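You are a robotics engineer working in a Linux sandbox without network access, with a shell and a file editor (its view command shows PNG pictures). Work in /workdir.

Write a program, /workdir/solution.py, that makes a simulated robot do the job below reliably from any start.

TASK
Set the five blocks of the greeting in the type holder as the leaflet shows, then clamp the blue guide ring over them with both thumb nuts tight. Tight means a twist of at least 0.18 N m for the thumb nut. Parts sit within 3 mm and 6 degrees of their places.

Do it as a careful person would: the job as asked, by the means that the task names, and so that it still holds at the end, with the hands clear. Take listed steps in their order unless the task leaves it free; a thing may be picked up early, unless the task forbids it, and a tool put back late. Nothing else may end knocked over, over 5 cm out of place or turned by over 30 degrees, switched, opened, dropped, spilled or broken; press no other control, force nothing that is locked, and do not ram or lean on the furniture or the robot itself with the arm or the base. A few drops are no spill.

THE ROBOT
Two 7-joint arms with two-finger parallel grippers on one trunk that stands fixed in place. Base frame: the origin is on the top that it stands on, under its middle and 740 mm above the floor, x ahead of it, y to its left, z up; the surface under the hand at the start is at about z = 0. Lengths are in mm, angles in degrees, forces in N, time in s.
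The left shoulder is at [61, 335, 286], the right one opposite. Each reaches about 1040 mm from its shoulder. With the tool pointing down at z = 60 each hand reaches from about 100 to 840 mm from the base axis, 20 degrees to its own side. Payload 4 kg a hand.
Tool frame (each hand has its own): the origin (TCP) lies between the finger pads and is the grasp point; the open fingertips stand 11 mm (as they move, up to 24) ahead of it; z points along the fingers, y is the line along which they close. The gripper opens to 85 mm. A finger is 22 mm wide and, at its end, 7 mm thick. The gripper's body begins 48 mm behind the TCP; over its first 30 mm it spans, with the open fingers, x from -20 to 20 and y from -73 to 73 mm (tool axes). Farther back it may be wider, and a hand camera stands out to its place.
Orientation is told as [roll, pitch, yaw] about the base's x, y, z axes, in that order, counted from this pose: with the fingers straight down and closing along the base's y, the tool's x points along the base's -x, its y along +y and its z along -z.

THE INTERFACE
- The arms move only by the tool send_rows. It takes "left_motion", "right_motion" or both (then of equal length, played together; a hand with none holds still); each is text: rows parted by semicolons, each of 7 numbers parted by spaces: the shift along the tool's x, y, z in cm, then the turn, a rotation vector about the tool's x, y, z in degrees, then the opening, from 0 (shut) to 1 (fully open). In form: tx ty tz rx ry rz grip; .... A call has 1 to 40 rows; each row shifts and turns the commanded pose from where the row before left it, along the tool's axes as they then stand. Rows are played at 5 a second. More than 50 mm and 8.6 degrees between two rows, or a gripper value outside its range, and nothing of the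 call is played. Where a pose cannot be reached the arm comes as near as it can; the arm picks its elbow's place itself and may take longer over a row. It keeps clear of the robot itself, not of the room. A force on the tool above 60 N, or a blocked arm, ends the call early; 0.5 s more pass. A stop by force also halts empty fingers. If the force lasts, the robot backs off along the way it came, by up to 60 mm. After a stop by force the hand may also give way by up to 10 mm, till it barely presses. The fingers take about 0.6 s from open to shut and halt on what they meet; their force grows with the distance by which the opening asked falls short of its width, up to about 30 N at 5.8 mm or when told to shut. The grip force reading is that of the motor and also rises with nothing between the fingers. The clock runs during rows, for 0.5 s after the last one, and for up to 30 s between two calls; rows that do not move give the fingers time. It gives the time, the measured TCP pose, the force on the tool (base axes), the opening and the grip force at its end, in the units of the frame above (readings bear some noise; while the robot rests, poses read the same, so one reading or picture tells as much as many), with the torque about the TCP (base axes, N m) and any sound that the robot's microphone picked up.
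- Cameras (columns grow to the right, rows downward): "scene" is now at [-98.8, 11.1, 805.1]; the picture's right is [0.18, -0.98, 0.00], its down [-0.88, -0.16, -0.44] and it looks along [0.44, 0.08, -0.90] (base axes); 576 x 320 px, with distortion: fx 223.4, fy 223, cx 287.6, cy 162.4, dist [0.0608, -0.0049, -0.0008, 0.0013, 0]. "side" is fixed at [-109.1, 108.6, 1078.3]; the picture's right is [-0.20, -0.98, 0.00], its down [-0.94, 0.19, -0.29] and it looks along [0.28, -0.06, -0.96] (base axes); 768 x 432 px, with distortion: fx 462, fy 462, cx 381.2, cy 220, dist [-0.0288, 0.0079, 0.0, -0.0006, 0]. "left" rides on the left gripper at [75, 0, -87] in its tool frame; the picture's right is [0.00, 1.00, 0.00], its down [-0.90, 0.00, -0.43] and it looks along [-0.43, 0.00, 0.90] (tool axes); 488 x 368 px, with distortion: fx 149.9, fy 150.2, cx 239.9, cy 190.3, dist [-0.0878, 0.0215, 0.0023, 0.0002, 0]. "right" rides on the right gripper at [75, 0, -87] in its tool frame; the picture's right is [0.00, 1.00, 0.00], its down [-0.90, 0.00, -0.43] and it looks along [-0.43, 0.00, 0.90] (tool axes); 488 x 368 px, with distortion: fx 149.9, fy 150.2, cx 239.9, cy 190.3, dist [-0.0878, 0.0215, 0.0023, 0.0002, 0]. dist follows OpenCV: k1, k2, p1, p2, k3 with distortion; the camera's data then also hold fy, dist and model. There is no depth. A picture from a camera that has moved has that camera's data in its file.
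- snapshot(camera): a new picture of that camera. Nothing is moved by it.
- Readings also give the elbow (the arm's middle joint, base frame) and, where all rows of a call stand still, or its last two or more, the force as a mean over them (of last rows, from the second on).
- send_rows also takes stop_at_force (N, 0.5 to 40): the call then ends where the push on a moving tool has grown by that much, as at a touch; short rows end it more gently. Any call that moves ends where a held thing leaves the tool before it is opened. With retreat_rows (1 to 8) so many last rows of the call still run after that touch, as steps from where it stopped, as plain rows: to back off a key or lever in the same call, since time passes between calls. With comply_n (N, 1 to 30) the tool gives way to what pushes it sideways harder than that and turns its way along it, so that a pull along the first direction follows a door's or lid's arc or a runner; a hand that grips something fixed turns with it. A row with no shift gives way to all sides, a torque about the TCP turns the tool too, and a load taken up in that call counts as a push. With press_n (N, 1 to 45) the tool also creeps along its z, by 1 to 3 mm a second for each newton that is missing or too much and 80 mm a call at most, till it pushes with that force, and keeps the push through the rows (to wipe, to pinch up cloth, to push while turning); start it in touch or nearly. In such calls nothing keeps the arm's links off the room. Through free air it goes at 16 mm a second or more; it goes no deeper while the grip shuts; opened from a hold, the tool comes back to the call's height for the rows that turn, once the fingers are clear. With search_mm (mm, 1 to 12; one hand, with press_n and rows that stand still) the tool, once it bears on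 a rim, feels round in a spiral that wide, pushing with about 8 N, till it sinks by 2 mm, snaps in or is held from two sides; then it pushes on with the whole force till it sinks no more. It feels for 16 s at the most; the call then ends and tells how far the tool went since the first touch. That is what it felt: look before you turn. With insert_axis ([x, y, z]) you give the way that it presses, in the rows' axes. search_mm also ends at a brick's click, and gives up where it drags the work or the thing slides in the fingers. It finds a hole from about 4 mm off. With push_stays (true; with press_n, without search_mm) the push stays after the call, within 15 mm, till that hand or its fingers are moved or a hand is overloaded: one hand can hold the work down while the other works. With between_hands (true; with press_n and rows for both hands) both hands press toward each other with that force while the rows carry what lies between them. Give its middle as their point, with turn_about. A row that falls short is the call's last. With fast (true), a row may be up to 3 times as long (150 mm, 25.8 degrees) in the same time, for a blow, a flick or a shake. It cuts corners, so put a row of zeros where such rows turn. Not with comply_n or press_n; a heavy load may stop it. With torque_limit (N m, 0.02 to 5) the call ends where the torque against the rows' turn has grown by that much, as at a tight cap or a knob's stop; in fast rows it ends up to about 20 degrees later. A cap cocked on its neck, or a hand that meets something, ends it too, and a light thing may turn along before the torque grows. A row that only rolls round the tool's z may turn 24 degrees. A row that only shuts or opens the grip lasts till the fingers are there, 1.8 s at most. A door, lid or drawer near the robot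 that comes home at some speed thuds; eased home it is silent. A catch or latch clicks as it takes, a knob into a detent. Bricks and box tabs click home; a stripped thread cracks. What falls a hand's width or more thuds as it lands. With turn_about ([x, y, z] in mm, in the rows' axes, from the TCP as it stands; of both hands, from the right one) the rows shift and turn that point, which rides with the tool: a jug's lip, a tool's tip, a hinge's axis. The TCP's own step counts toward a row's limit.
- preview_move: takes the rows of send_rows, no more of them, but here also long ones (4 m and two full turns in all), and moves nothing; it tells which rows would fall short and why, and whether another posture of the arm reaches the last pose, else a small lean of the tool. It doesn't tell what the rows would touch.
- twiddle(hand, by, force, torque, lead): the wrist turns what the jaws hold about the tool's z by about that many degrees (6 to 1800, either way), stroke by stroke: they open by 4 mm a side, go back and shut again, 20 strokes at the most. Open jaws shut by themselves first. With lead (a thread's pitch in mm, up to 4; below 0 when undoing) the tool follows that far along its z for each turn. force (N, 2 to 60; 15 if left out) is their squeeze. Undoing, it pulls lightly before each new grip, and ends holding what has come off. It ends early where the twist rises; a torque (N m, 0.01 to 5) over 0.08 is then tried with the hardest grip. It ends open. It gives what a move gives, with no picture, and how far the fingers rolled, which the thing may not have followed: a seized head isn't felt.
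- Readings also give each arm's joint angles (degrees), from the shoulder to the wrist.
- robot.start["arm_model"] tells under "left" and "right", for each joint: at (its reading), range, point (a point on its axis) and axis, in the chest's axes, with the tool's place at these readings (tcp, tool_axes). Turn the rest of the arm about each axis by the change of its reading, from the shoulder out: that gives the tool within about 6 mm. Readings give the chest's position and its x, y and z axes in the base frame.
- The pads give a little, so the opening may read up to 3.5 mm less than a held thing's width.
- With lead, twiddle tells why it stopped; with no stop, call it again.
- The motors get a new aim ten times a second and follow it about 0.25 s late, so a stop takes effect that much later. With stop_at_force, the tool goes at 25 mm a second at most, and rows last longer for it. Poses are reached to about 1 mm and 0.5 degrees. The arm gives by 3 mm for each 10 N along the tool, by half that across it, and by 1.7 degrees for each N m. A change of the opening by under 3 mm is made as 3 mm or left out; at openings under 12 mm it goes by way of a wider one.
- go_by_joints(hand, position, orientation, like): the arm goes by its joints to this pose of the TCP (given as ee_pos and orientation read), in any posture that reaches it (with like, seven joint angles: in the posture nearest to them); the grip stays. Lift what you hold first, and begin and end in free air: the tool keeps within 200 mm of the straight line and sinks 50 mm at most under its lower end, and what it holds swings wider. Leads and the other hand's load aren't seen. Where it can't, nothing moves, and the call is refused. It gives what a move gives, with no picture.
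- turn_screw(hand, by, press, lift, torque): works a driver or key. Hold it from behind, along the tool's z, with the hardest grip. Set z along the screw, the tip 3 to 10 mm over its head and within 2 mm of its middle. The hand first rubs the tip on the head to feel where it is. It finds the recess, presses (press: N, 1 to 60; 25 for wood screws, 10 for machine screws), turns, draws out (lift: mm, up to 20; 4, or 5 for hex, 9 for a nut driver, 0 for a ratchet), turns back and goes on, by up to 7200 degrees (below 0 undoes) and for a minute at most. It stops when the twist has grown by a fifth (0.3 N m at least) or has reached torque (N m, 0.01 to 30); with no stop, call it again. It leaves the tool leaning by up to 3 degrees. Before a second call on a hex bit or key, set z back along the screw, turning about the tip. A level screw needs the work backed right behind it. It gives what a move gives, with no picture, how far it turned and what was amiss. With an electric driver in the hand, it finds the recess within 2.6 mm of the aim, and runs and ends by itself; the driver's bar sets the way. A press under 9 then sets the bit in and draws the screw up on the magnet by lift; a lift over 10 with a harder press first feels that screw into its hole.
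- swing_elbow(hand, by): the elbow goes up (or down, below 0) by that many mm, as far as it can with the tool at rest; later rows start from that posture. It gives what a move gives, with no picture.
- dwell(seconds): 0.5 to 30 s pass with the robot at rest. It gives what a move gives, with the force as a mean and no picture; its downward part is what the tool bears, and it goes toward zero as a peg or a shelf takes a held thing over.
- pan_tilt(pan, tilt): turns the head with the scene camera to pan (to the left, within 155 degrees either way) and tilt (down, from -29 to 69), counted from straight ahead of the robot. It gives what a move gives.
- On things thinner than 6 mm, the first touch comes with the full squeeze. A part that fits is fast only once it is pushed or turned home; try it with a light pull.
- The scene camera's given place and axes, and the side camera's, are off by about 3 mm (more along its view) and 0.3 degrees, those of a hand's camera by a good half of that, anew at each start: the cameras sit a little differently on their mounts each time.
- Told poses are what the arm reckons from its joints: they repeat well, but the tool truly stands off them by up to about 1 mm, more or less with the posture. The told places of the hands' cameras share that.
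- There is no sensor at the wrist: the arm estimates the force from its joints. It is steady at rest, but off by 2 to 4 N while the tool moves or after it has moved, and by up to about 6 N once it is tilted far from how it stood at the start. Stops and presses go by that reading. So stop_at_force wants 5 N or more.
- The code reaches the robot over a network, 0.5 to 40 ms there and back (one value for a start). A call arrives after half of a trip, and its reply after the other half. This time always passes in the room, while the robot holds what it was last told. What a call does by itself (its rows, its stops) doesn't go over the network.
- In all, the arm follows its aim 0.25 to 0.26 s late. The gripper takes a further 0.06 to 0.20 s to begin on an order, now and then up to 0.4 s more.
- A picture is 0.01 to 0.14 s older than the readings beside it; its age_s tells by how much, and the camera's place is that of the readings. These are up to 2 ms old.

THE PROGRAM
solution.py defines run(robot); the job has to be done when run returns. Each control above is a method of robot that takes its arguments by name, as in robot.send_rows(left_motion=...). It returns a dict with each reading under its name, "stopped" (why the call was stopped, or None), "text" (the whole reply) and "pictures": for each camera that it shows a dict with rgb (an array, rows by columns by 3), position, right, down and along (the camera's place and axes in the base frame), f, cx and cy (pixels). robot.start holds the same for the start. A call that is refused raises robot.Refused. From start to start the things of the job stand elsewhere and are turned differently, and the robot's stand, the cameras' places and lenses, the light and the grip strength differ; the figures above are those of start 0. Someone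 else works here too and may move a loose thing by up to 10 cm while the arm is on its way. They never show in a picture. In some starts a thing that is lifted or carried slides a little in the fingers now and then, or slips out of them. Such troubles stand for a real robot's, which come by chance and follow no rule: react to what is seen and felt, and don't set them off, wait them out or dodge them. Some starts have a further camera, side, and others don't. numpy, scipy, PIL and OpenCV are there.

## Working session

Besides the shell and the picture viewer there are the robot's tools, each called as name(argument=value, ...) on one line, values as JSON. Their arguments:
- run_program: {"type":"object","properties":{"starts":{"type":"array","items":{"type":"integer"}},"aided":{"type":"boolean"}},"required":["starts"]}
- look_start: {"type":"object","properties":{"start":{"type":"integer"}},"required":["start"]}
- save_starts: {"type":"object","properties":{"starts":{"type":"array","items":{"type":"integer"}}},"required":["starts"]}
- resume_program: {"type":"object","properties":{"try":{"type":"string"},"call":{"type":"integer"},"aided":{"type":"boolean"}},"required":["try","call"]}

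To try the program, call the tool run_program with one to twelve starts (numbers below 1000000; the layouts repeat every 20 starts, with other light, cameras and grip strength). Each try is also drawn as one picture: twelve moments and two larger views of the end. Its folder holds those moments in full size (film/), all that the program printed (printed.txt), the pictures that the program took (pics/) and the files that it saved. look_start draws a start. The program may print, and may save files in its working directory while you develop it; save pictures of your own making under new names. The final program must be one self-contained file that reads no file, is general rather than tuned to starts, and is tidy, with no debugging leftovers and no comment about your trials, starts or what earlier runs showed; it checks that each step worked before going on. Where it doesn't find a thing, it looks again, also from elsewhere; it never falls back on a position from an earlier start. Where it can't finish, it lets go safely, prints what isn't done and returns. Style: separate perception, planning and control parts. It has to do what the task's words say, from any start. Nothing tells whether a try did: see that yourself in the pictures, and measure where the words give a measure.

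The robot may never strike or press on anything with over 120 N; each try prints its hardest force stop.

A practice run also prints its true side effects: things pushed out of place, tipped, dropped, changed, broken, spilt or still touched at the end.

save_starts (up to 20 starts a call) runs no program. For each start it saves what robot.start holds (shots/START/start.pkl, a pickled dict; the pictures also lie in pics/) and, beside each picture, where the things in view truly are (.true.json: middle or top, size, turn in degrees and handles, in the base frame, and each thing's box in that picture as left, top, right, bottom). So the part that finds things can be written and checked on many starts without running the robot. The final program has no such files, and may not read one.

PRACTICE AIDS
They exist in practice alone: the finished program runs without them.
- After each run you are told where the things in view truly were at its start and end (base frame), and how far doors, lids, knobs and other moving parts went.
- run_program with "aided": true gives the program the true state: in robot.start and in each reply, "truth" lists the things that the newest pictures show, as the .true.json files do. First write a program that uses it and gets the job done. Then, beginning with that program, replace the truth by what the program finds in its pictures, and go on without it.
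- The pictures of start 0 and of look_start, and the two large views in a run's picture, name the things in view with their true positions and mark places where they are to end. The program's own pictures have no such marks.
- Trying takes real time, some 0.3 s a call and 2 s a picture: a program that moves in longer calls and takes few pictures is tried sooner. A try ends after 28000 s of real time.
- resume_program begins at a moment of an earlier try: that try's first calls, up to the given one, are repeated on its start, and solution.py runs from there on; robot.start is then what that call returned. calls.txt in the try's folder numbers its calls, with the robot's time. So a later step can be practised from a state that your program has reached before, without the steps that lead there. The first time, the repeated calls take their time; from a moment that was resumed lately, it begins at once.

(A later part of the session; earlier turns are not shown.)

```bash
cd /workdir; cat src/n_cell.py src/o_skills.py
```

```text
# ======================================================================================
# Control: both arms and the cameras
# ======================================================================================

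IN_HAND = {"ring": np.array([3.0, 3.0, 3.0, 3.0, 3.0, 3.0]), "nut": np.array([3.0, 1.0, 0.02, 0.01, 0.01, 0.01])}
BLOCK_IN_HAND = np.array([3.0, 1.0, 0.02, 0.01, 0.01, 1.0])


class Cell:
    """Lets one arm work while the other is out of the way, and keeps the picture of the world fresh."""

    def __init__(self, robot):
        self.robot = robot
        self.arms = {side: Arm(robot, side) for side in ARM_AXIS}
        self.fixed_cameras = [name for name in robot.start["pictures"] if name not in ARM_AXIS]
        self.head = robot.start["head pan, tilt"]
        self.world = None
        self.last_side = None

    def fixed_views(self):
        return [View(self.robot.snapshot(camera=name)["pictures"][name]) for name in self.fixed_cameras]

    def head_views(self):
        """Pictures of the scene camera with the head turned to both sides."""
        for pan in (self.head[0] + 30, self.head[0] - 30):
            self.robot.pan_tilt(pan=float(pan), tilt=60.0)
            yield View(self.robot.snapshot(camera="scene")["pictures"]["scene"])
        self.robot.pan_tilt(pan=float(self.head[0]), tilt=float(min(self.head[1], 68.9)))

    def find_room(self):
        views = [View(picture) for picture in self.robot.start["pictures"].values()]
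        leaflet = find_leaflet(views) or find_leaflet(views + list(self.head_views()))
        if leaflet is None:
            raise GiveUp("the leaflet is not to be seen")
        self.world = World(leaflet)
        for view in views:
            self.world.observe_table(view)

    def obstacles(self, arm):
        return solids(self.world) + self.arms[other(arm.side)].solids()

    def travel(self, arm, goals):
        """Go to the first of the poses that there is a way to."""
        return any(arm.travel(goal, self.obstacles(arm)) for goal in itertools.islice(goals, 6))

    def park(self, arm):
        if not arm.parked:
            arm.parked = self.travel(arm, parking_poses(arm.side, arm.aim, arm.wrist, self.world))

    def use(self, side):
        self.park(self.arms[other(side)])
        self.last_side = side
        return self.arms[side]

    def look(self, arm):
        view = arm.snapshot()
        log_view(view)  #dbg
        if arm.load:
            view.hide([(view.tool @ arm.load.hold)(points) for points in hulls(arm.load.kind)])
        self.world.observe(view, arm.load and arm.load.kind)
        return view

    def overview(self, wide=False):
        for arm in self.arms.values():
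            self.park(arm)
        for view in self.fixed_views() + (list(self.head_views()) if wide else []):
            self.world.observe(view)

    def inspect(self, point, side=None, wrist=None):
        """Take a close picture of a point, with the hand that is at work if that one gets there. Gives the view, or None."""
        nearest = min(ARM_AXIS, key=lambda s: abs(apart(point, ARM_AXIS[s]) - 450))
        first = self.last_side or nearest
        for name in [side] if side else (first, other(first)):
            arm = self.arms[name]
            poses = list(itertools.islice(viewpoints(name, arm.aim, arm.wrist, point, self.world, wanted=wrist), 40))
            if poses and not arm.load and arm.asked_opening < 40:
                arm.grip(FULL_OPENING)
            if poses and self.travel(self.use(name), poses[::7]):
                return self.look(arm)
        return None

    def sweep(self):
        """Close pictures of all the table in front of the leaflet."""
        for depth, sign in ((90, 1), (260, -1), (430, 1)):
            for along in np.linspace(-380, 380, 5) * sign:
                point = self.world.leaflet((along, -depth, 0))
                if self.world.on_table(point, 0.0):
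                    self.inspect(point)
                    yield

    def follow_hints(self, found, visits):
        """Look closely at the things that have only been seen from afar, the likeliest first."""
        while not found():
            hints = [t for t in self.world.things if t.view is None and t.kind != "rest" and not t.placed and t.visits < visits]
            if not hints:
                return
            here = self.arms[self.last_side].pose.p if self.last_side else self.world.leaflet.p
            hint = min(hints, key=lambda t: t.visits + apart(t.pose.p, here) / 500 + apart(t.pose.p, self.world.leaflet.p) // 600
                       - min(t.sureness, 1.5) - {"holder": 4, "ring": 1.5}.get(t.kind, 0))
            hint.visits += 1
            note("hint", hint.kind, hint.pose.p.round(), hint.visits, round(hint.sureness, 2))  #dbg
            self.inspect(hint.pose.p, wrist=(None, 100, -100, 0)[(hint.visits - 1) % 4])

    def search(self, found, what):
        """Look, from ever more places, till `found` is true."""
        self.follow_hints(found, 2)
        for visits, wide in ((3, False), (4, True)):
            if not found():
                self.overview(wide)
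                self.follow_hints(found, visits)
        for _ in self.sweep() if not found() else ():
            self.follow_hints(found, 1)
            if found():
                return
        if not found():
            raise GiveUp(f"{what} not found")

    def find(self, kind):
        """A loose thing of this kind that has been measured from close by."""
        def measured():
            return [thing for thing in self.world.all(kind) if thing.view is not None]

        self.search(measured, kind)
        return measured()[0]

    def calibrate(self, arm):
        """Learn how the camera sits on the hand from three views of the holder."""
        for _ in range(3):
            wrists = (100, 0, -100) if arm.wrist > 0 else (-100, 0, 100)
            views = [self.inspect(self.find("holder").pose.p, arm.side, wrist) for wrist in wrists]
            views = [view for view in views if view is not None]
            if len(views) > 1:
                mount, fit = fit_mount(views, holder_shape, on_floor(self.world.holder.pose))
                note("mount", mount, ps(fit.pose), round(fit.share, 2), fit.count)  #dbg
                if fit.share > 0.65 and np.abs(mount[:3]).max() < 7:
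                    arm.mount = mount
                    self.world.move_holder(fit.pose, views[-1])
                    return
        raise GiveUp("the holder could not be measured")


# ======================================================================================
# Control: taking things and setting them down
# ======================================================================================

def hover(arm, tool, opening):
    """The pose above this one at which the hand and its load pass over everything."""
    return raised(tool, opening, SAFE_HEIGHT, arm.load_points)


def lift_clear(arm):
    height = SAFE_HEIGHT - lowest_point(arm.aim, arm.opening, arm.load_points)
    if height > 0:
        arm.through(arm.aim.shifted(UP * min(height, 10.0)), step=4.0)
        arm.rise(max(height - 10.0, 0.0))


def measure_load(arm, view):
    """Where the held thing is in the hand according to a picture, or None if it is not to be made out."""
    kind, expected = arm.load.kind, view.tool @ arm.load.hold
    if kind == "ring":
        fit = fit_edges([view.uncovered()], ring_shape, expected, IN_HAND[kind])
        pose, good = fit.pose, fit.share > 0.6 and fit.count > 50
    else:
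        pose, misfit = fit_part(view, kind, expected, IN_HAND.get(kind, BLOCK_IN_HAND), (True, True), view.tool.R)
        good = misfit < 1.5 * GOOD_MISFIT
    note("in hand", kind, arm.load.hold.step_to(view.tool.inverse() @ pose).round(2), round(fit.share if kind == "ring" else misfit, 3))  #dbg
    return view.tool.inverse() @ pose if good else None


def take(cell, arm, thing, grasp):
    """From above a thing, go down and grip it."""
    tool = thing.pose @ grasp.tool
    arm.through(hover(arm, tool, grasp.opening))
    if arm.lower(arm.aim.p[2] - tool.p[2], 0.0) and arm.pose.p[2] > tool.p[2] + 1.0:
        raise Setback(f"the fingers met something over the {thing.kind}")
    if abs(arm.pose.p[2] - tool.p[2]) > 0.6:
        arm.through(arm.aim.shifted(UP * 4), arm.aim.shifted(UP * 0.7 * (tool.p[2] - arm.pose.p[2])))
    arm.grip(0.0)
    note("grip", thing.kind, arm.opening, tool.step_to(arm.pose).round(1))  #dbg
    if not -2.5 < arm.opening - grasp.width < 1.2:
        arm.grip(grasp.opening)
        raise Setback(f"the grip on the {thing.kind} is not as wide as it should be")
    held = arm.pose @ grasp.tool.inverse()
    held = Pose.level((*held.p[:2], thing.pose.p[2]), held.yaw)
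    arm.load = Load(thing.kind, grasp, arm.pose.inverse() @ held)
    if thing.kind != "holder":
        cell.world.forget([thing])
        arm.load.hold = measure_load(arm, arm.snapshot()) or arm.load.hold


def release(arm):
    """Open the fingers and go up. Gives the pose in which the thing was let go."""
    pose = arm.pose @ arm.load.hold
    peek(arm, "before release")  #dbg
    arm.grip(arm.load.grasp.release)
    peek(arm, "after release")  #dbg
    arm.load = None
    lift_clear(arm)
    return pose


def check_grip(arm):
    if arm.opening < arm.load.grasp.width - 3.0:
        raise Setback(f"the {arm.load.kind} has left the fingers")


def set_down(cell, arm, targets):
    """Put the held thing on the table, in the first of these poses that can be reached and is seen to be free."""
    kind, grasp = arm.load.kind, arm.load.grasp
    for target in itertools.islice(targets, 8):
        tool = target @ arm.load.hold.inverse()
        if not cell.travel(arm, [hover(arm, tool, arm.opening)]):
            continue
        cell.look(arm)
        obstacles = solids(cell.world)
        if is_free(cell.world, kind, target, obstacles, 4.0) and can_lower(arm.side, tool, grasp.release, obstacles):
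            check_grip(arm)
            arm.lower(arm.aim.p[2] - tool.p[2] + 3.0, 12.0)
            note("set down", kind, (arm.pose.p[2] - tool.p[2]).round(1))  #dbg
            pose = release(arm)
            cell.world.things.append(Thing(kind, Pose.level((*pose.p[:2], target.p[2]), pose.yaw)))
            cell.look(arm)
            return
    raise Setback(f"no place to set the {kind} down")


def slide_holder(cell, arm, move):
    holder = cell.world.holder
    take(cell, arm, holder, move.grasp)
    arm.through(move.target @ move.grasp.tool, step=4.0, angle=1.5)
    lag = arm.aim.step_to(arm.pose)
    arm.through(arm.aim.nudged(lag * [1, 1, 0, 0, 0, 1]))
    cell.world.move_holder(release(arm), None, 0.0)
    cell.look(arm)


# ======================================================================================
# Control: putting things into their seats
# ======================================================================================

PUSH = 1.3                  # how far the hand is sent past a wall, to bring a block against it
PECKS = [(0, 0), (0.6, 0), (-0.6, 0), (0, 0.6), (0, -0.6), (0.9, 0.9), (-0.9, -0.9), (0.9, -0.9), (-0.9, 0.9)]


def bring_to_holder(cell, arm, seat):
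    """Carry the load over its seat, and measure it and the holder in one picture. The seat is in the holder's frame."""
    world, load = cell.world, arm.load
    for _ in range(3):
        before = world.holder.pose
        tool = before @ seat @ load.hold.inverse()
        ahead = tool.R[:, 0] * [-1, -1, 0]
        if not cell.travel(arm, (hover(arm, tool, arm.opening).shifted(ahead * by) for by in (35.0, 15.0, 0.0))):
            raise Setback("no way to the holder")
        view = cell.look(arm)
        check_grip(arm)
        if world.holder.view is not view:
            cell.inspect(world.holder.pose.p, arm.side)
        if world.holder.view is None:
            break
        if apart(before.p, world.holder.pose.p) < 8 and abs(wrap(before.yaw - world.holder.pose.yaw)) < 5:
            hold = measure_load(arm, view)
            if hold is None or load.kind != "ring" and np.linalg.norm(hold.p - load.hold.p) > 1.2:
                raise Setback(f"the {load.kind} has slid in the fingers")
            load.hold = hold
            if not can_seat(arm.side, load.kind, world.holder.pose @ seat, load.grasp, round_holder(world)):
                break
            return
    raise Setback("the holder is not where it can be filled")


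class Slot:
    """Tool poses that put the held block at a shift from its slot, with its foot at a height."""

    def __init__(self, arm, holder):
        self.arm, self.hold = arm, arm.load.hold
        self.origin = holder @ Pose((*SLOTS[arm.load.kind], BLOCK_HEIGHT / 2))

    def block(self, x, y, height):
        return self.origin @ Pose((x, y, height))

    def __call__(self, x, y, height):
        return self.block(x, y, height) @ self.hold.inverse()

    @property
    def height(self):
        return self.origin.inverse()((self.arm.pose @ self.hold).p)[2]

    def shift(self, x, y, z=0.0):
        return self.arm.aim.shifted(self.origin.R @ [x, y, z])

    def lower_to(self, height, slow=8.0):
        self.arm.lower(self.height - height, slow)
        note("height", round(self.height, 1), self.origin.inverse()((self.arm.pose @ self.hold).p).round(1))  #dbg
        return self.height


def seat_outer_block(arm, slot):
    """A block of the top or bottom row goes in with room to spare, and is then pushed into its corner."""
    first, outward = SLOTS[arm.load.kind][0] < 0, np.sign(SLOTS[arm.load.kind][1])
    x, y = 2.0 if first else 1.5, -2.0 * outward
    along, across = -(x + POCKET_PLAY + PUSH), outward * (POCKET_PLAY + PUSH) - y
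    arm.through(slot(x, y, SAFE_HEIGHT))
    arm.settle(slot(x, y, POCKET_FLOOR + BLOCK_HEIGHT + 3), 0.8, 2)
    if not first:
        if slot.lower_to(PLATE_TOP + 2.5, 0.0) > PLATE_TOP + 5:
            raise Setback("a block caught on its neighbour")
        arm.through(slot.shift(along, 0), step=1.0)
        along = 0.3
    if slot.lower_to(POCKET_FLOOR - 2.5, 6.0) > POCKET_FLOOR + 3.5:
        raise Setback("a block caught on the pocket's rim")
    arm.through(slot.shift(0, 0, 1.0), slot.shift(along, across, 1.0), step=1.0)
    note("pushed", slot.origin.inverse()((arm.pose @ slot.hold).p).round(1), arm.reply[arm.side + "_wrist_force"])  #dbg
    release(arm)


def seat_last_block(cell, arm, slot):
    """The middle row fills the gap: it is worked in edge first, let go when it is in the pocket, and pressed down."""
    tops, spare = POCKET_FLOOR + BLOCK_HEIGHT, 3.0
    sign = wedge_sides(arm.side, slot.block(0, 0, POCKET_FLOOR), arm.load.grasp, round_holder(cell.world))[0]

    def tilted(y, height):
        return wedged(slot.block(0, sign * y, height), sign) @ slot.hold.inverse()

    arm.through(slot(0, 0, SAFE_HEIGHT), tilted(POCKET_PLAY - spare, tops + 12), angle=4.0)
    arm.settle(tilted(POCKET_PLAY - spare, tops + 3), 0.6)
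    start = arm.pose.p[2]
    felt = arm.lower(8.5)
    depth = start - arm.pose.p[2] - 3
    note("wedge", felt, round(depth, 1))  #dbg
    if depth < 0.5:
        raise Setback("the last block finds no gap")
    offset = tilted(POCKET_PLAY - spare, tops - depth).step_to(arm.aim)
    height = tops - depth + (0.8 if felt else 3.0)
    arm.through(*(pose.nudged(offset) for pose in (tilted(POCKET_PLAY - spare, height), tilted(POCKET_PLAY + 1.0, height))), step=1.0)
    turning = [wedged(slot.block(0, sign * (POCKET_PLAY + 1.0), height), sign, share) @ slot.hold.inverse() for share in np.linspace(0.9, 0, 10)]
    arm.follow([pose.nudged(offset) for pose in turning])
    note("upright", slot.origin.inverse()((arm.pose @ slot.hold).p).round(1), arm.reply[arm.side + "_wrist_force"])  #dbg
    if slot.lower_to(tops - 7) > tops - 5:
        raise Setback("the last block caught on its neighbours")
    above = slot.shift(0, -sign * (POCKET_PLAY + 1.0), PLATE_TOP + 1.5 - slot.height)
    for x in (0.0, 0.6, -0.6, 1.2, -1.2, 0.3, -0.3, 1.8, -1.8):
        start = above.shifted(slot.origin.R[:, 0] * x)
        arm.through(start.shifted(UP * 4), start, step=3.0)
        if slot.lower_to(PLATE_TOP - 2.2) < PLATE_TOP - 1.3:
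            break
    else:
        raise Setback("the last block caught on the pocket's rim")
    release(arm)


def feel_top(arm, point):
    """Press with shut fingers on a face that should be at this point. Gives how much higher it is."""
    yaw = arm.aim.yaw_and_lean()[0]
    arm.grip(0.0)
    start = max(point[2] + 13, SAFE_HEIGHT - 12)
    arm.through(Pose.tool((*point[:2], start + finger_reach(0.0)), yaw))
    arm.lower(start - point[2] + 2.5, 15.0, 8.0)
    excess = arm.pose.p[2] - finger_reach(0.0) - point[2]
    note("pressed", round(excess, 1))  #dbg
    lift_clear(arm)
    return excess


def peck(arm, tool, above, depth, needed):
    """Come down over a seat at one small shift after another, till the load goes on by `needed`."""
    arm.through(hover(arm, tool, arm.opening))
    arm.settle(tool.shifted(UP * above), 0.35, 4)
    centre = arm.aim
    for count, (x, y) in enumerate(PECKS):
        if count:
            start = centre.shifted(tool.R @ [x, y, 0] * [1, 1, 0])
            arm.through(arm.aim.shifted(UP * (centre.p[2] + 3 - arm.aim.p[2])), start.shifted(UP * 3), start, step=4.0)
        arm.lower(depth, depth)
        note("peck", (x, y), tool.step_to(arm.pose).round(1))  #dbg
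        if centre.p[2] - arm.pose.p[2] > needed:
            return True
    return False


def seat_ring(arm, target):
    tool = target @ arm.load.hold.inverse()
    above = STUD_TOP - COLLAR_TOP + 2.5
    if not peck(arm, tool, above, above + 2.0, 8.0):
        raise Setback("the ring does not go onto the studs")
    for x, y in PECKS[1:]:
        if arm.pose.p[2] - tool.p[2] < 2.2:
            break
        start = tool.shifted(UP * 7 + tool.R @ [x, y, 0] * [1, 1, 0])
        arm.through(start, step=3.0)
        arm.lower(9.0)
        note("wiggle", (x, y), tool.step_to(arm.pose).round(1))  #dbg
    else:
        raise Setback("the ring does not go down over the blocks")
    release(arm)


def start_nut(arm, target):
    tool = target @ arm.load.hold.inverse()
    above = STUD_TOP - COLLAR_TOP - RING_THICK + 2.5
    if not peck(arm, tool, above, above, 7.0):
        raise Setback("the nut does not go onto its stud")


def tighten(arm):
    """Turn the nut between the fingers down till the twist rises. Tells whether it did."""
    arm.load = None
    for _ in range(4):
        arm.read(arm.robot.twiddle(hand=arm.side, by=1800, lead=THREAD_PITCH, torque=TIGHT_TORQUE))
        arm.aim, arm.asked_opening = arm.pose, arm.opening
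        note("twiddle", arm.pose.p, arm.opening, arm.reply["t"])  #dbg
        if arm.stopped:
            break
    tight = "torque asked for" in arm.stopped
    arm.grip(2 * NUT_RADIUS + 13)
    lift_clear(arm)
    return tight
```

```bash
cd /workdir; cat src/z_job.py dev/dbg.py dev/mkresume.py dev/sum.sh dev/ph.py dev/pv.py; ls runs
```

```text
# ======================================================================================
# The job
# ======================================================================================

ATTEMPTS = 12


class Job:
    def __init__(self, robot):
        self.cell = Cell(robot)
        self.main = None
        self.to_do = [*SLOTS, "ring", "nut", "nut"]

    @property
    def world(self):
        return self.cell.world

    def run(self):
        self.cell.find_room()
        self.persist(self.prepare)
        self.work()

    def work(self):
        while self.to_do:
            checkpoint(self)  #dbg
            self.persist(partial(self.deliver, self.to_do[0]))
            self.to_do.pop(0)

    def persist(self, step):
        """Repeat a step till it says that it is done, and clear up after each setback."""
        for _ in range(ATTEMPTS):
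            try:
                self.recover()
                if step():
                    return
            except Setback as setback:
                print("Trying again:", setback)
        raise GiveUp("too many setbacks")

    def prepare(self):
        """Find all the things, and choose the arm that fills the holder and the way round that the greeting stands."""
        def all_seen():
            return all(sum(t.view is not None for t in self.world.all(kind)) >= (2 if kind == "nut" else 1) for kind in ("holder", *self.to_do))

        self.cell.overview()
        self.cell.search(all_seen, "a part")
        holder = self.world.holder
        options = [(side, holder.pose @ Pose.level((0, 0, 0), yaw)) for side in ARM_AXIS for yaw in (0, 180)]
        self.main, holder.pose = min(options, key=lambda option: burden(*option, self.world))
        report(self.world)  #dbg
        return True

    def ready_holder(self):
        """See to it that the main arm can work in the holder, and that it measures well."""
        for _ in range(4):
            if is_workable(self.main, self.cell.find("holder").pose, self.world):
                break
            move = holder_slide(self.main, self.main, self.world) or holder_slide(other(self.main), self.main, self.world)
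            if move is None:
                raise GiveUp("the holder stands where no hand can fill it")
            arm = self.cell.use(move.side)
            holder = self.approach(arm, self.world.holder, move.grasp)
            if holder:
                slide_holder(self.cell, arm, move)
        if self.cell.arms[self.main].mount is None:
            self.cell.calibrate(self.cell.use(self.main))

    def approach(self, arm, thing, grasp):
        """Bring the open hand over a thing and look. Gives the thing if it still lies as planned."""
        planned = thing.pose
        arm.grip(grasp.opening)
        if not self.cell.travel(arm, [hover(arm, planned @ grasp.tool, grasp.opening)]):
            raise Setback(f"no way to the {thing.kind}")
        view = self.cell.look(arm)
        for found in self.world.all(thing.kind):
            if found.view is not view and found is thing:
                view = self.cell.inspect(thing.pose.p, arm.side)
        for found in self.world.all(thing.kind):
            turned = 0.0 if thing.kind == "nut" else wrap(found.pose.yaw - planned.yaw)
            if found.view is view and apart(found.pose.p, planned.p) < 8 and abs(turned) < 8:
                clear = can_lower(arm.side, found.pose @ grasp.tool, grasp.opening, solids(self.world, [found]))
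                return found if clear else None
        if thing in self.world.things and thing.view is not view:
            thing.view = None
        return None

    def deliver(self, kind):
        """One move of a thing toward its seat. Tells whether it is there."""
        self.ready_holder()
        self.cell.find(kind)
        things = [thing for thing in self.world.all(kind) if thing.view is not None]
        moves = [(thing, move) for thing in things for move in [next_move(self.main, thing, self.world)] if move]
        if not moves:
            raise GiveUp(f"no hand can take the {kind} where it lies")
        thing, move = max(moves, key=lambda option: option[1].final)
        note("move", kind, move.side, move.final, ps(thing.pose), ps(move.target))  #dbg
        seat = self.world.holder.pose.inverse() @ move.target
        arm = self.cell.use(move.side)
        thing = self.approach(arm, thing, move.grasp)
        if thing is None:
            return False
        take(self.cell, arm, thing, move.grasp)
        lift_clear(arm)
        check_grip(arm)
        if not move.final:
            set_down(self.cell, arm, itertools.chain([move.target], drop_off(arm.side, kind, move.grasp, move.target.p, self.world)))
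            return False
        bring_to_holder(self.cell, arm, seat)
        self.seat(arm, kind, seat)
        self.world.things.append(Thing(kind, self.world.holder.pose @ seat, placed=True))
        self.cell.look(arm)
        return True

    def seat(self, arm, kind, seat):
        target = self.world.holder.pose @ seat
        if kind == "nut":
            start_nut(arm, target)
            if not tighten(arm) or feel_top(arm, target(UP * NUT_HEIGHT / 2)) > 2.5:
                raise GiveUp("a nut does not come tight")
        elif kind == "ring":
            seat_ring(arm, target)
        elif kind == "lovely":
            seat_last_block(self.cell, arm, Slot(arm, self.world.holder.pose))
            if feel_top(arm, target(UP * BLOCK_HEIGHT / 2)) > 2.0:
                raise GiveUp("the last block does not go down")
        else:
            seat_outer_block(arm, Slot(arm, self.world.holder.pose))

    def recover(self):
        """Bring the hands up clear and empty."""
        for arm in self.cell.arms.values():
            if arm.load and arm.load.kind == "holder":
                release(arm)
            if arm.load and arm.opening < arm.load.grasp.width - 3.0:
                self.world.things.append(Thing("unknown", Pose(arm.pose.p * [1, 1, 0]), sureness=2.0))
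                arm.load = None
            lift_clear(arm)
            if arm.load:
                set_down(self.cell, arm, drop_off(arm.side, arm.load.kind, arm.load.grasp, arm.pose.p, self.world))


def conclude(job, work):
    try:
        work()
    except GiveUp as trouble:
        print(f"Not done: {', '.join(job.to_do)} ({trouble})")
        if job.world:
            job.recover()
    else:
        print("Done: the greeting is set, and the ring is clamped with both nuts tight.")


def run(robot):
    job = Job(robot)
    conclude(job, job.run)


import pickle, time
np.set_printoptions(suppress=True, linewidth=200, precision=2)
QUIET = []
LOG = {'n': 0, 'calls': 0, 'truth': None, 't0': time.time(), 'robot': None}
def note(*a):
    if not QUIET: print('   [%d]' % LOG['calls'], *a)
def show(a, tag=''):
    r = a.reply; e = a.aim.step_to(a.pose)
    print('%-8s' % tag, a.pose.p.round(1), 'err', e.round(1), 'F', r[a.side+'_wrist_force'], 'w', a.opening, 'q', r[a.side+'_joint angles'], (a.stopped or '')[:90], r['t'])
def packed(v):
    d = dict(v.__dict__); d['rgb'] = d['rgb'].astype(np.float16); d.pop('masks', None)
    for k in ('told', 'camera', 'tool'):
        if d[k] is not None: d[k] = (d[k].p, d[k].R)
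    return d
def keep(v, name):
    pickle.dump(packed(v), open(name+'.pkl', 'wb')); return v
def load(name):
    d = pickle.load(open(name, 'rb')); v = View.__new__(View); d['rgb'] = balanced(d['rgb'].astype(np.float32))
    for k in ('told', 'camera', 'tool'):
        if d[k] is not None: d[k] = Pose(*d[k])
    d.setdefault('blind', np.zeros(d['rgb'].shape[:2], np.uint8))
    v.__dict__.update(d); return v
def log_view(v):
    v.truth = LOG['truth']
    keep(v, 'v%03d' % LOG['calls']); note('view', v.tool.p.round() if v.tool else '')
def true(r, name):
    t = [t for t in r['truth'] if t['name'].startswith({'a': 'shortest', 'nut': 'thumb', 'ring': 'guide', 'holder': 'type h', 'rest': 'ring rest'}.get(name, name))]
    return [Pose.level(x['centre'], x['yaw']) for x in t]
def ps(P): return '%s yaw %.2f tilt %.2f' % (P.p.round(2), P.yaw, P.tilt)
def report(world):
    note('leaflet', ps(world.leaflet))
    for t in world.things: note('thing', t.kind, ps(t.pose), t.view is not None, round(t.sureness, 2))
def flat(o):
    if isinstance(o, Pose): return ('Pose', o.p, o.R)
    if isinstance(o, View): return ('View',)
    if isinstance(o, (Thing, World, Arm, Load, Grasp, Cell, Job)): return ('obj', type(o).__name__, {k: flat(v) for k, v in o.__dict__.items() if k not in ('robot', 'reply')})
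    if isinstance(o, list): return [flat(v) for v in o]
    if isinstance(o, dict): return {k: flat(v) for k, v in o.items()}
    return o
def unflat(o, robot):
    if isinstance(o, tuple) and o and isinstance(o[0], str):
        if o[0] == 'Pose': return Pose(*o[1:])
        if o[0] == 'View': return View.__new__(View)
        if o[0] == 'obj':
            x = globals()[o[1]].__new__(globals()[o[1]]); x.__dict__.update({k: unflat(v, robot) for k, v in o[2].items()})
            if o[1] in ('Arm', 'Cell'): x.robot = robot
            return x
    if isinstance(o, list): return [unflat(v, robot) for v in o]
    if isinstance(o, dict): return {k: unflat(v, robot) for k, v in o.items()}
    return o
def checkpoint(job):
    pickle.dump(flat(job), open('cp%03d.pkl' % LOG['calls'], 'wb')); print('== checkpoint', LOG['calls'], job.to_do[:1], 'real %.0f' % (time.time()-LOG['t0']))
class Counted:
    def __init__(self, robot): self.robot = robot; self.start = robot.start; self.Refused = robot.Refused
    def __getattr__(self, name):
        f = getattr(self.robot, name)
        def call(**k):
            LOG['calls'] += 1
            r = f(**k)
            if r.get('stopped') and "row's line" not in r['stopped']: note('STOP', r['stopped'][:200])
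            if name == 'snapshot' and r.get('truth'): LOG['truth'] = r['truth']
            for line in r.get('text', '').split('\n'):
                if any(w in line.lower() for w in ('sound', 'heard', 'thud', 'crack', 'click')): note('SOUND', line[:200])
            for key in r:
                if 'sound' in key or 'hear' in key or 'micro' in key: note('SOUND', key, r[key])
            return r
        return call
plain_run = run
def run(robot):
    plain_run(Counted(robot))
def peek(arm, tag=''):
    v = arm.snapshot(); log_view(v); note('peek', tag, arm.opening, arm.reply[arm.side + '_wrist_force'])
# mkresume.py RUN CALL [exp.py] : builds solution.py that goes on from a checkpoint
import sys,glob,base64,subprocess,zlib
d=sorted(glob.glob('runs/%s*'%sys.argv[1]))[0]; n=int(sys.argv[2])
data=base64.b64encode(zlib.compress(open(f'{d}/cp{n:03d}.pkl','rb').read())).decode()
extra=open(sys.argv[3]).read() if len(sys.argv)>3 else 'def go_on(job):\n    conclude(job, job.work)\n'
open('dev/_resume.py','w').write(f'''
import base64, zlib
{extra}
def run(robot):
    LOG['calls'] = {n}
    robot = Counted(robot)
    job = unflat(pickle.loads(zlib.decompress(base64.b64decode("{data}"))), robot)
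    for arm in job.cell.arms.values(): arm.read(robot.start)
    go_on(job)
''')
subprocess.run(['./build.sh','dev','dev/_resume.py'],check=True)
print('resume', d.split('/')[-1], n)
#!/bin/bash
for d in runs/$1*; do echo "=== $d"; grep -E "checkpoint|Trying|STOP|SOUND|move |peck|wiggle|pressed|no way|mount|wedge|preview|height|pushed|TORQUE|one:|stray" $d/printed.txt | cut -c1-${2:-130} ; done
from sol import *
from vis import *
import sys,glob
# ph.py run n ... : zoom on the true holder (or name given as n:name[:half])
d=sorted(glob.glob('runs/%s*'%sys.argv[1]))[0]; ims=[]
for a in sys.argv[2:]:
    n,*r=a.split(':'); v=load(f'{d}/v{int(n):03d}.pkl'); name=r[0] if r else 'holder'; h=int(r[1]) if len(r)>1 else 70
    t=[t for t in v.truth if name in t['name']]
    c=min(t,key=lambda t:apart(t['centre'],v.tool.p))['centre'] if t else v.tool([0,0,24])
    u,w=np.clip(v.project(np.array(c,float)),-100,600).astype(int)
    im=np.clip(np.pad(v.rgb,((400,400),(400,400),(0,0)))*1.25,0,255).astype(np.uint8)[w+400-h:w+400+h,u+400-h:u+400+h]
    im=up(im,360/(2*h)); cv2.putText(im,n,(5,20),0,0.6,(255,255,0),1); ims.append(im)
save(grid(ims,4))
from sol import *
from vis import *
import sys
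run_=sys.argv[1]; ims=[]
import glob
d=glob.glob('runs/%s*'%run_)[0]
for n in sys.argv[2:]:
    v=load(f'{d}/v{int(n):03d}.pkl'); im=np.clip(v.rgb*1.15,0,255).astype(np.uint8).copy(); cv2.putText(im,n,(5,20),0,0.6,(255,255,0),1); ims.append(im)
save(grid(ims,3))
002_start1
003_start0
004_start0
005_start0
006_start0
007_start0
008_start0
009_start0
010_start0
011_start0
012_start1
013_start2
013_start3
013_start4
013_start5
014_start3
015_start3
016_start16
016_start7
016_start8
016_start9
```

```bash
cd /workdir; cp -r src backup/src_$(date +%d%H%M); for r in 011_start0 012 013 016; do for d in runs/$r*; do echo "=== $d"; grep -E "Trying|STOP|SOUND|one:" $d/printed.txt | grep -v "torque asked" | cut -c1-220; done; done; ls runs/016_start8 | head -30; cat dev/vis.py
```

```text
=== runs/011_start0
Trying again: the a has slid in the fingers
   [254] STOP stopped in row 4 (right hand): the held thing left the tool; the commanded pose is now the measured one
Trying again: stopped in row 4 (right hand): the held thing left the tool; the commanded pose is now the measured one
Trying again: a block caught on its neighbour
Trying again: a block caught on its neighbour
Trying again: a block caught on its neighbour
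Trying again: a block caught on its neighbour
   [452] STOP stopped in row 8 (right hand): the held thing left the tool; the commanded pose is now the measured one
Trying again: stopped in row 8 (right hand): the held thing left the tool; the commanded pose is now the measured one
Not done: day, lovely, ring, nut, nut (no hand can take the day where it lies)
=== runs/012_start1
Not done: nut (a nut does not come tight)
=== runs/013_start2
   [127] STOP stopped in row 7 (left hand): the held thing left the tool; the commanded pose is now the measured one
Trying again: stopped in row 7 (left hand): the held thing left the tool; the commanded pose is now the measured one
Done: the greeting is set, and the ring is clamped with both nuts tight.
=== runs/013_start3
Trying again: a block caught on the pocket's rim
Trying again: a block caught on the pocket's rim
   [203] STOP stopped in row 5 (right hand): the held thing left the tool; the commanded pose is now the measured one
Trying again: stopped in row 5 (right hand): the held thing left the tool; the commanded pose is now the measured one
Trying again: a block caught on the pocket's rim
Trying again: a block caught on the pocket's rim
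Trying again: a block caught on the pocket's rim
Trying again: a block caught on the pocket's rim
Done: the greeting is set, and the ring is clamped with both nuts tight.
=== runs/013_start4
Trying again: the ring does not go down over the blocks
Trying again: no place to set the ring down
Trying again: no place to set the ring down
Trying again: no place to set the ring down
Trying again: no place to set the ring down
Trying again: no place to set the ring down
Trying again: no place to set the ring down
Trying again: no place to set the ring down
Trying again: no place to set the ring down
Trying again: no place to set the ring down
Trying again: no place to set the ring down
Trying again: no place to set the ring down
Not done: ring, nut, nut (too many setbacks)
=== runs/013_start5
Trying again: a block caught on the pocket's rim
Trying again: a block caught on the pocket's rim
Done: the greeting is set, and the ring is clamped with both nuts tight.
=== runs/016_start16
   [100] STOP stopped in row 4 (left hand): the held thing left the tool; the commanded pose is now the measured one
Trying again: stopped in row 4 (left hand): the held thing left the tool; the commanded pose is now the measured one
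Not done: have, heart, day, lovely, ring, nut, nut (have not found)
=== runs/016_start7
Trying again: the have has slid in the fingers
   [232] STOP stopped in row 12 (left hand): the held thing left the tool; the commanded pose is now the measured one
Trying again: stopped in row 12 (left hand): the held thing left the tool; the commanded pose is now the measured one
Trying again: the grip on the ring is not as wide as it should be
Trying again: the grip on the ring is not as wide as it should be
Trying again: the ring does not go down over the blocks
   [353] STOP stopped in row 9 (left hand): the held thing left the tool; the commanded pose is now the measured one
Trying again: stopped in row 9 (left hand): the held thing left the tool; the commanded pose is now the measured one
   [392] STOP stopped in row 5 (left hand): the held thing left the tool; the commanded pose is now the measured one
Trying again: stopped in row 5 (left hand): the held thing left the tool; the commanded pose is now the measured one
Not done: nut (nut not found)
=== runs/016_start8
Trying again: a block caught on the pocket's rim
Trying again: the last block caught on the pocket's rim
Trying again: the ring does not go down over the blocks
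   [359] STOP stopped in row 9 (right hand): the held thing left the tool; the commanded pose is now the measured one
Trying again: stopped in row 9 (right hand): the held thing left the tool; the commanded pose is now the measured one
Trying again: the ring has slid in the fingers
Trying again: the ring has slid in the fingers
   [499] STOP it turns too hard, or the strokes slip, at about 0.27 N m
Not done: nut, nut (a nut does not come tight)
=== runs/016_start9
Done: the greeting is set, and the ring is clamped with both nuts tight.
calls.txt
cp024.pkl
cp080.pkl
cp141.pkl
cp192.pkl
cp222.pkl
cp308.pkl
cp471.pkl
film
film.png
pics
printed.txt
solution.py
v009.pkl
v012.pkl
v015.pkl
v018.pkl
v021.pkl
v024.pkl
v029.pkl
v032.pkl
v035.pkl
v039.pkl
v049.pkl
v052.pkl
v054.pkl
v057.pkl
v061.pkl
v070.pkl
v075.pkl
import pickle,numpy as np,cv2
np.set_printoptions(suppress=True, linewidth=200, precision=2)
def L(p): return pickle.load(open(p,'rb'))
def up(im,f): return cv2.resize(np.ascontiguousarray(im),None,fx=f,fy=f,interpolation=cv2.INTER_CUBIC)
def grid(ims,n):
    h=max(i.shape[0] for i in ims); w=max(i.shape[1] for i in ims)
    ims=[np.pad(i,((0,h-i.shape[0]+2),(0,w-i.shape[1]+2),(0,0))) for i in ims]
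    ims=ims+[ims[0]*0]*(-len(ims)%n)
    return np.vstack([np.hstack(ims[i:i+n]) for i in range(0,len(ims),n)])
def save(im,name='dev/v.png'): cv2.imwrite(name,np.ascontiguousarray(im[:,:,::-1]))
def proj(d,P):
    Q=(np.asarray(P,float)-d['position'])@np.array([d['right'],d['down'],d['along']]).T
    x,y=Q[...,0]/Q[...,2],Q[...,1]/Q[...,2]; k1,k2,p1,p2,k3=d['dist']; r=x*x+y*y; g=1+k1*r+k2*r*r+k3*r**3
    return np.stack([d['cx']+d['f']*(x*g+2*p1*x*y+p2*(r+2*x*x)), d['cy']+d['fy']*(y*g+p1*(r+2*y*y)+2*p2*x*y)],-1)
def ortho(d,c,yaw,w,h,z,res):
    a=np.radians(yaw); U,V=np.meshgrid(np.arange(-w/2,w/2,res)+res/2,-(np.arange(-h/2,h/2,res)+res/2))
    P=np.stack([c[0]+U*np.cos(a)-V*np.sin(a),c[1]+U*np.sin(a)+V*np.cos(a),U*0+z],-1)
    m=proj(d,P).astype(np.float32); return cv2.remap(d['rgb'],m[...,0],m[...,1],cv2.INTER_CUBIC)
```

```bash
cd /workdir; python3 dev/pv.py 016_start16 104 113 122 131 139 2>&1 | tail -1; ls runs/016_start16/v*.pkl runs/016_start7/v*.pkl runs/016_start8/v*.pkl runs/011_start0/v*.pkl | sed 's/.*runs\///; s/.pkl//' | tr '\n' ' ' | sed 's/0[0-9][0-9]_start[0-9]*\///2g' | cut -c1-3000
```

```text
FileNotFoundError: [Errno 2] No such file or directory: 'runs/016_start16/v113.pkl'
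011_start0/v009 v012 v015 v018 v021 v024 v027 v030 v033 v036 v039 v042 v045 v048 v051 v054 v058 v065 v070 v078 v081 v084 v087 v091 v094 v098 v101 v104 v108 v111 v114 v117 v120 v123 v127 v131 v134 v143 v151 v154 v157 v162 v165 v168 v172 v176 v180 v189 v194 v200 v204 v213 v223 v229 v238 v244 v248 v257 v261 v270 v279 v285 v289 v298 v308 v314 v318 v327 v339 v343 v352 v358 v364 v373 v382 v389 v398 v407 v412 v416 v425 v434 v440 v444 v455 v458 v461 v464 v467 v470 v474 v479 v482 v485 v488 v491 v494 v497 v500 v503 v521 v524 v529 v535 v544 v547 v550 v555 v558 v561 v564 v568 v571 v574 v577 v580 v583 v586 v589 v592 v595 v598 v009 v012 v015 v018 v021 v025 v031 v033 v036 v041 v044 v047 v051 v061 v067 v069 v072 v076 v083 v085 v088 v092 v104 v107 v110 v118 v130 v133 v136 v139 v142 v145 v148 v151 v154 v158 v161 v164 v168 v171 v009 v012 v015 v018 v021 v028 v031 v034 v038 v042 v046 v055 v062 v064 v067 v071 v080 v085 v088 v090 v093 v097 v106 v114 v116 v119 v123 v133 v139 v141 v144 v148 v157 v165 v167 v170 v174 v183 v194 v196 v205 v215 v219 v228 v238 v241 v245 v249 v259 v263 v269 v273 v284 v288 v294 v298 v308 v357 v361 v370 v377 v379 v382 v386 v396 v405 v440 v444 v447 v450 v453 v456 v463 v466 v470 v473 v476 v488 v491 v494 v497 v500 v503 v506 v509 v512 v515 v519 v522 v525 v528 v531 v534 v537 v540 v543 v009 v012 v015 v018 v021 v024 v029 v032 v035 v039 v049 v052 v054 v057 v061 v070 v075 v077 v080 v084 v093 v106 v109 v111 v114 v118 v127 v136 v138 v141 v145 v151 v161 v164 v166 v169 v173 v182 v187 v189 v192 v198 v209 v217 v219 v222 v226 v236 v267 v270 v272 v275 v279 v288 v298 v300 v308 v312 v321 v358 v365 v369 v379 v382 v387 v390 v392 v395 v399 v403 v412 v415 v420 v423 v425 v428 v432 v436 v440 v444 v453 v466 v468 v471 v475 v484 v487 
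```

```bash
cd /workdir; python3 dev/ph.py 016_start16 104:have 107:have 110:have 118:have 130:have 133:have 136:have 139:have; cp dev/v.png dev/v1.png; python3 dev/ph.py 016_start7 241 245 259 273 476:thumb 488:thumb 491:thumb 494:thumb; cp dev/v.png dev/v2.png; python3 dev/ph.py 016_start8 093:have 106 109 114 141 169 379:guide 412:guide; cp dev/v.png dev/v3.png;  python3 dev/ph.py 011_start0 455:day 458:day 461:day 464:day 589:day 592:day 595:day 598:day; cp dev/v.png dev/v4.png; cd dev; python3 -c "
import cv2,numpy as np
a=[cv2.imread(f'v{i}.png') for i in (1,2)]; cv2.imwrite('v1.png',np.vstack(a)); a=[cv2.imread(f'v{i}.png') for i in (3,4)]; cv2.imwrite('v2.png',np.vstack(a))"
```

```text
Traceback (most recent call last):
  File "/workdir/dev/ph.py", line 8, in <module>
    t=[t for t in v.truth if name in t['name']]
                  ^^^^^^^
AttributeError: 'View' object has no attribute 'truth'
```

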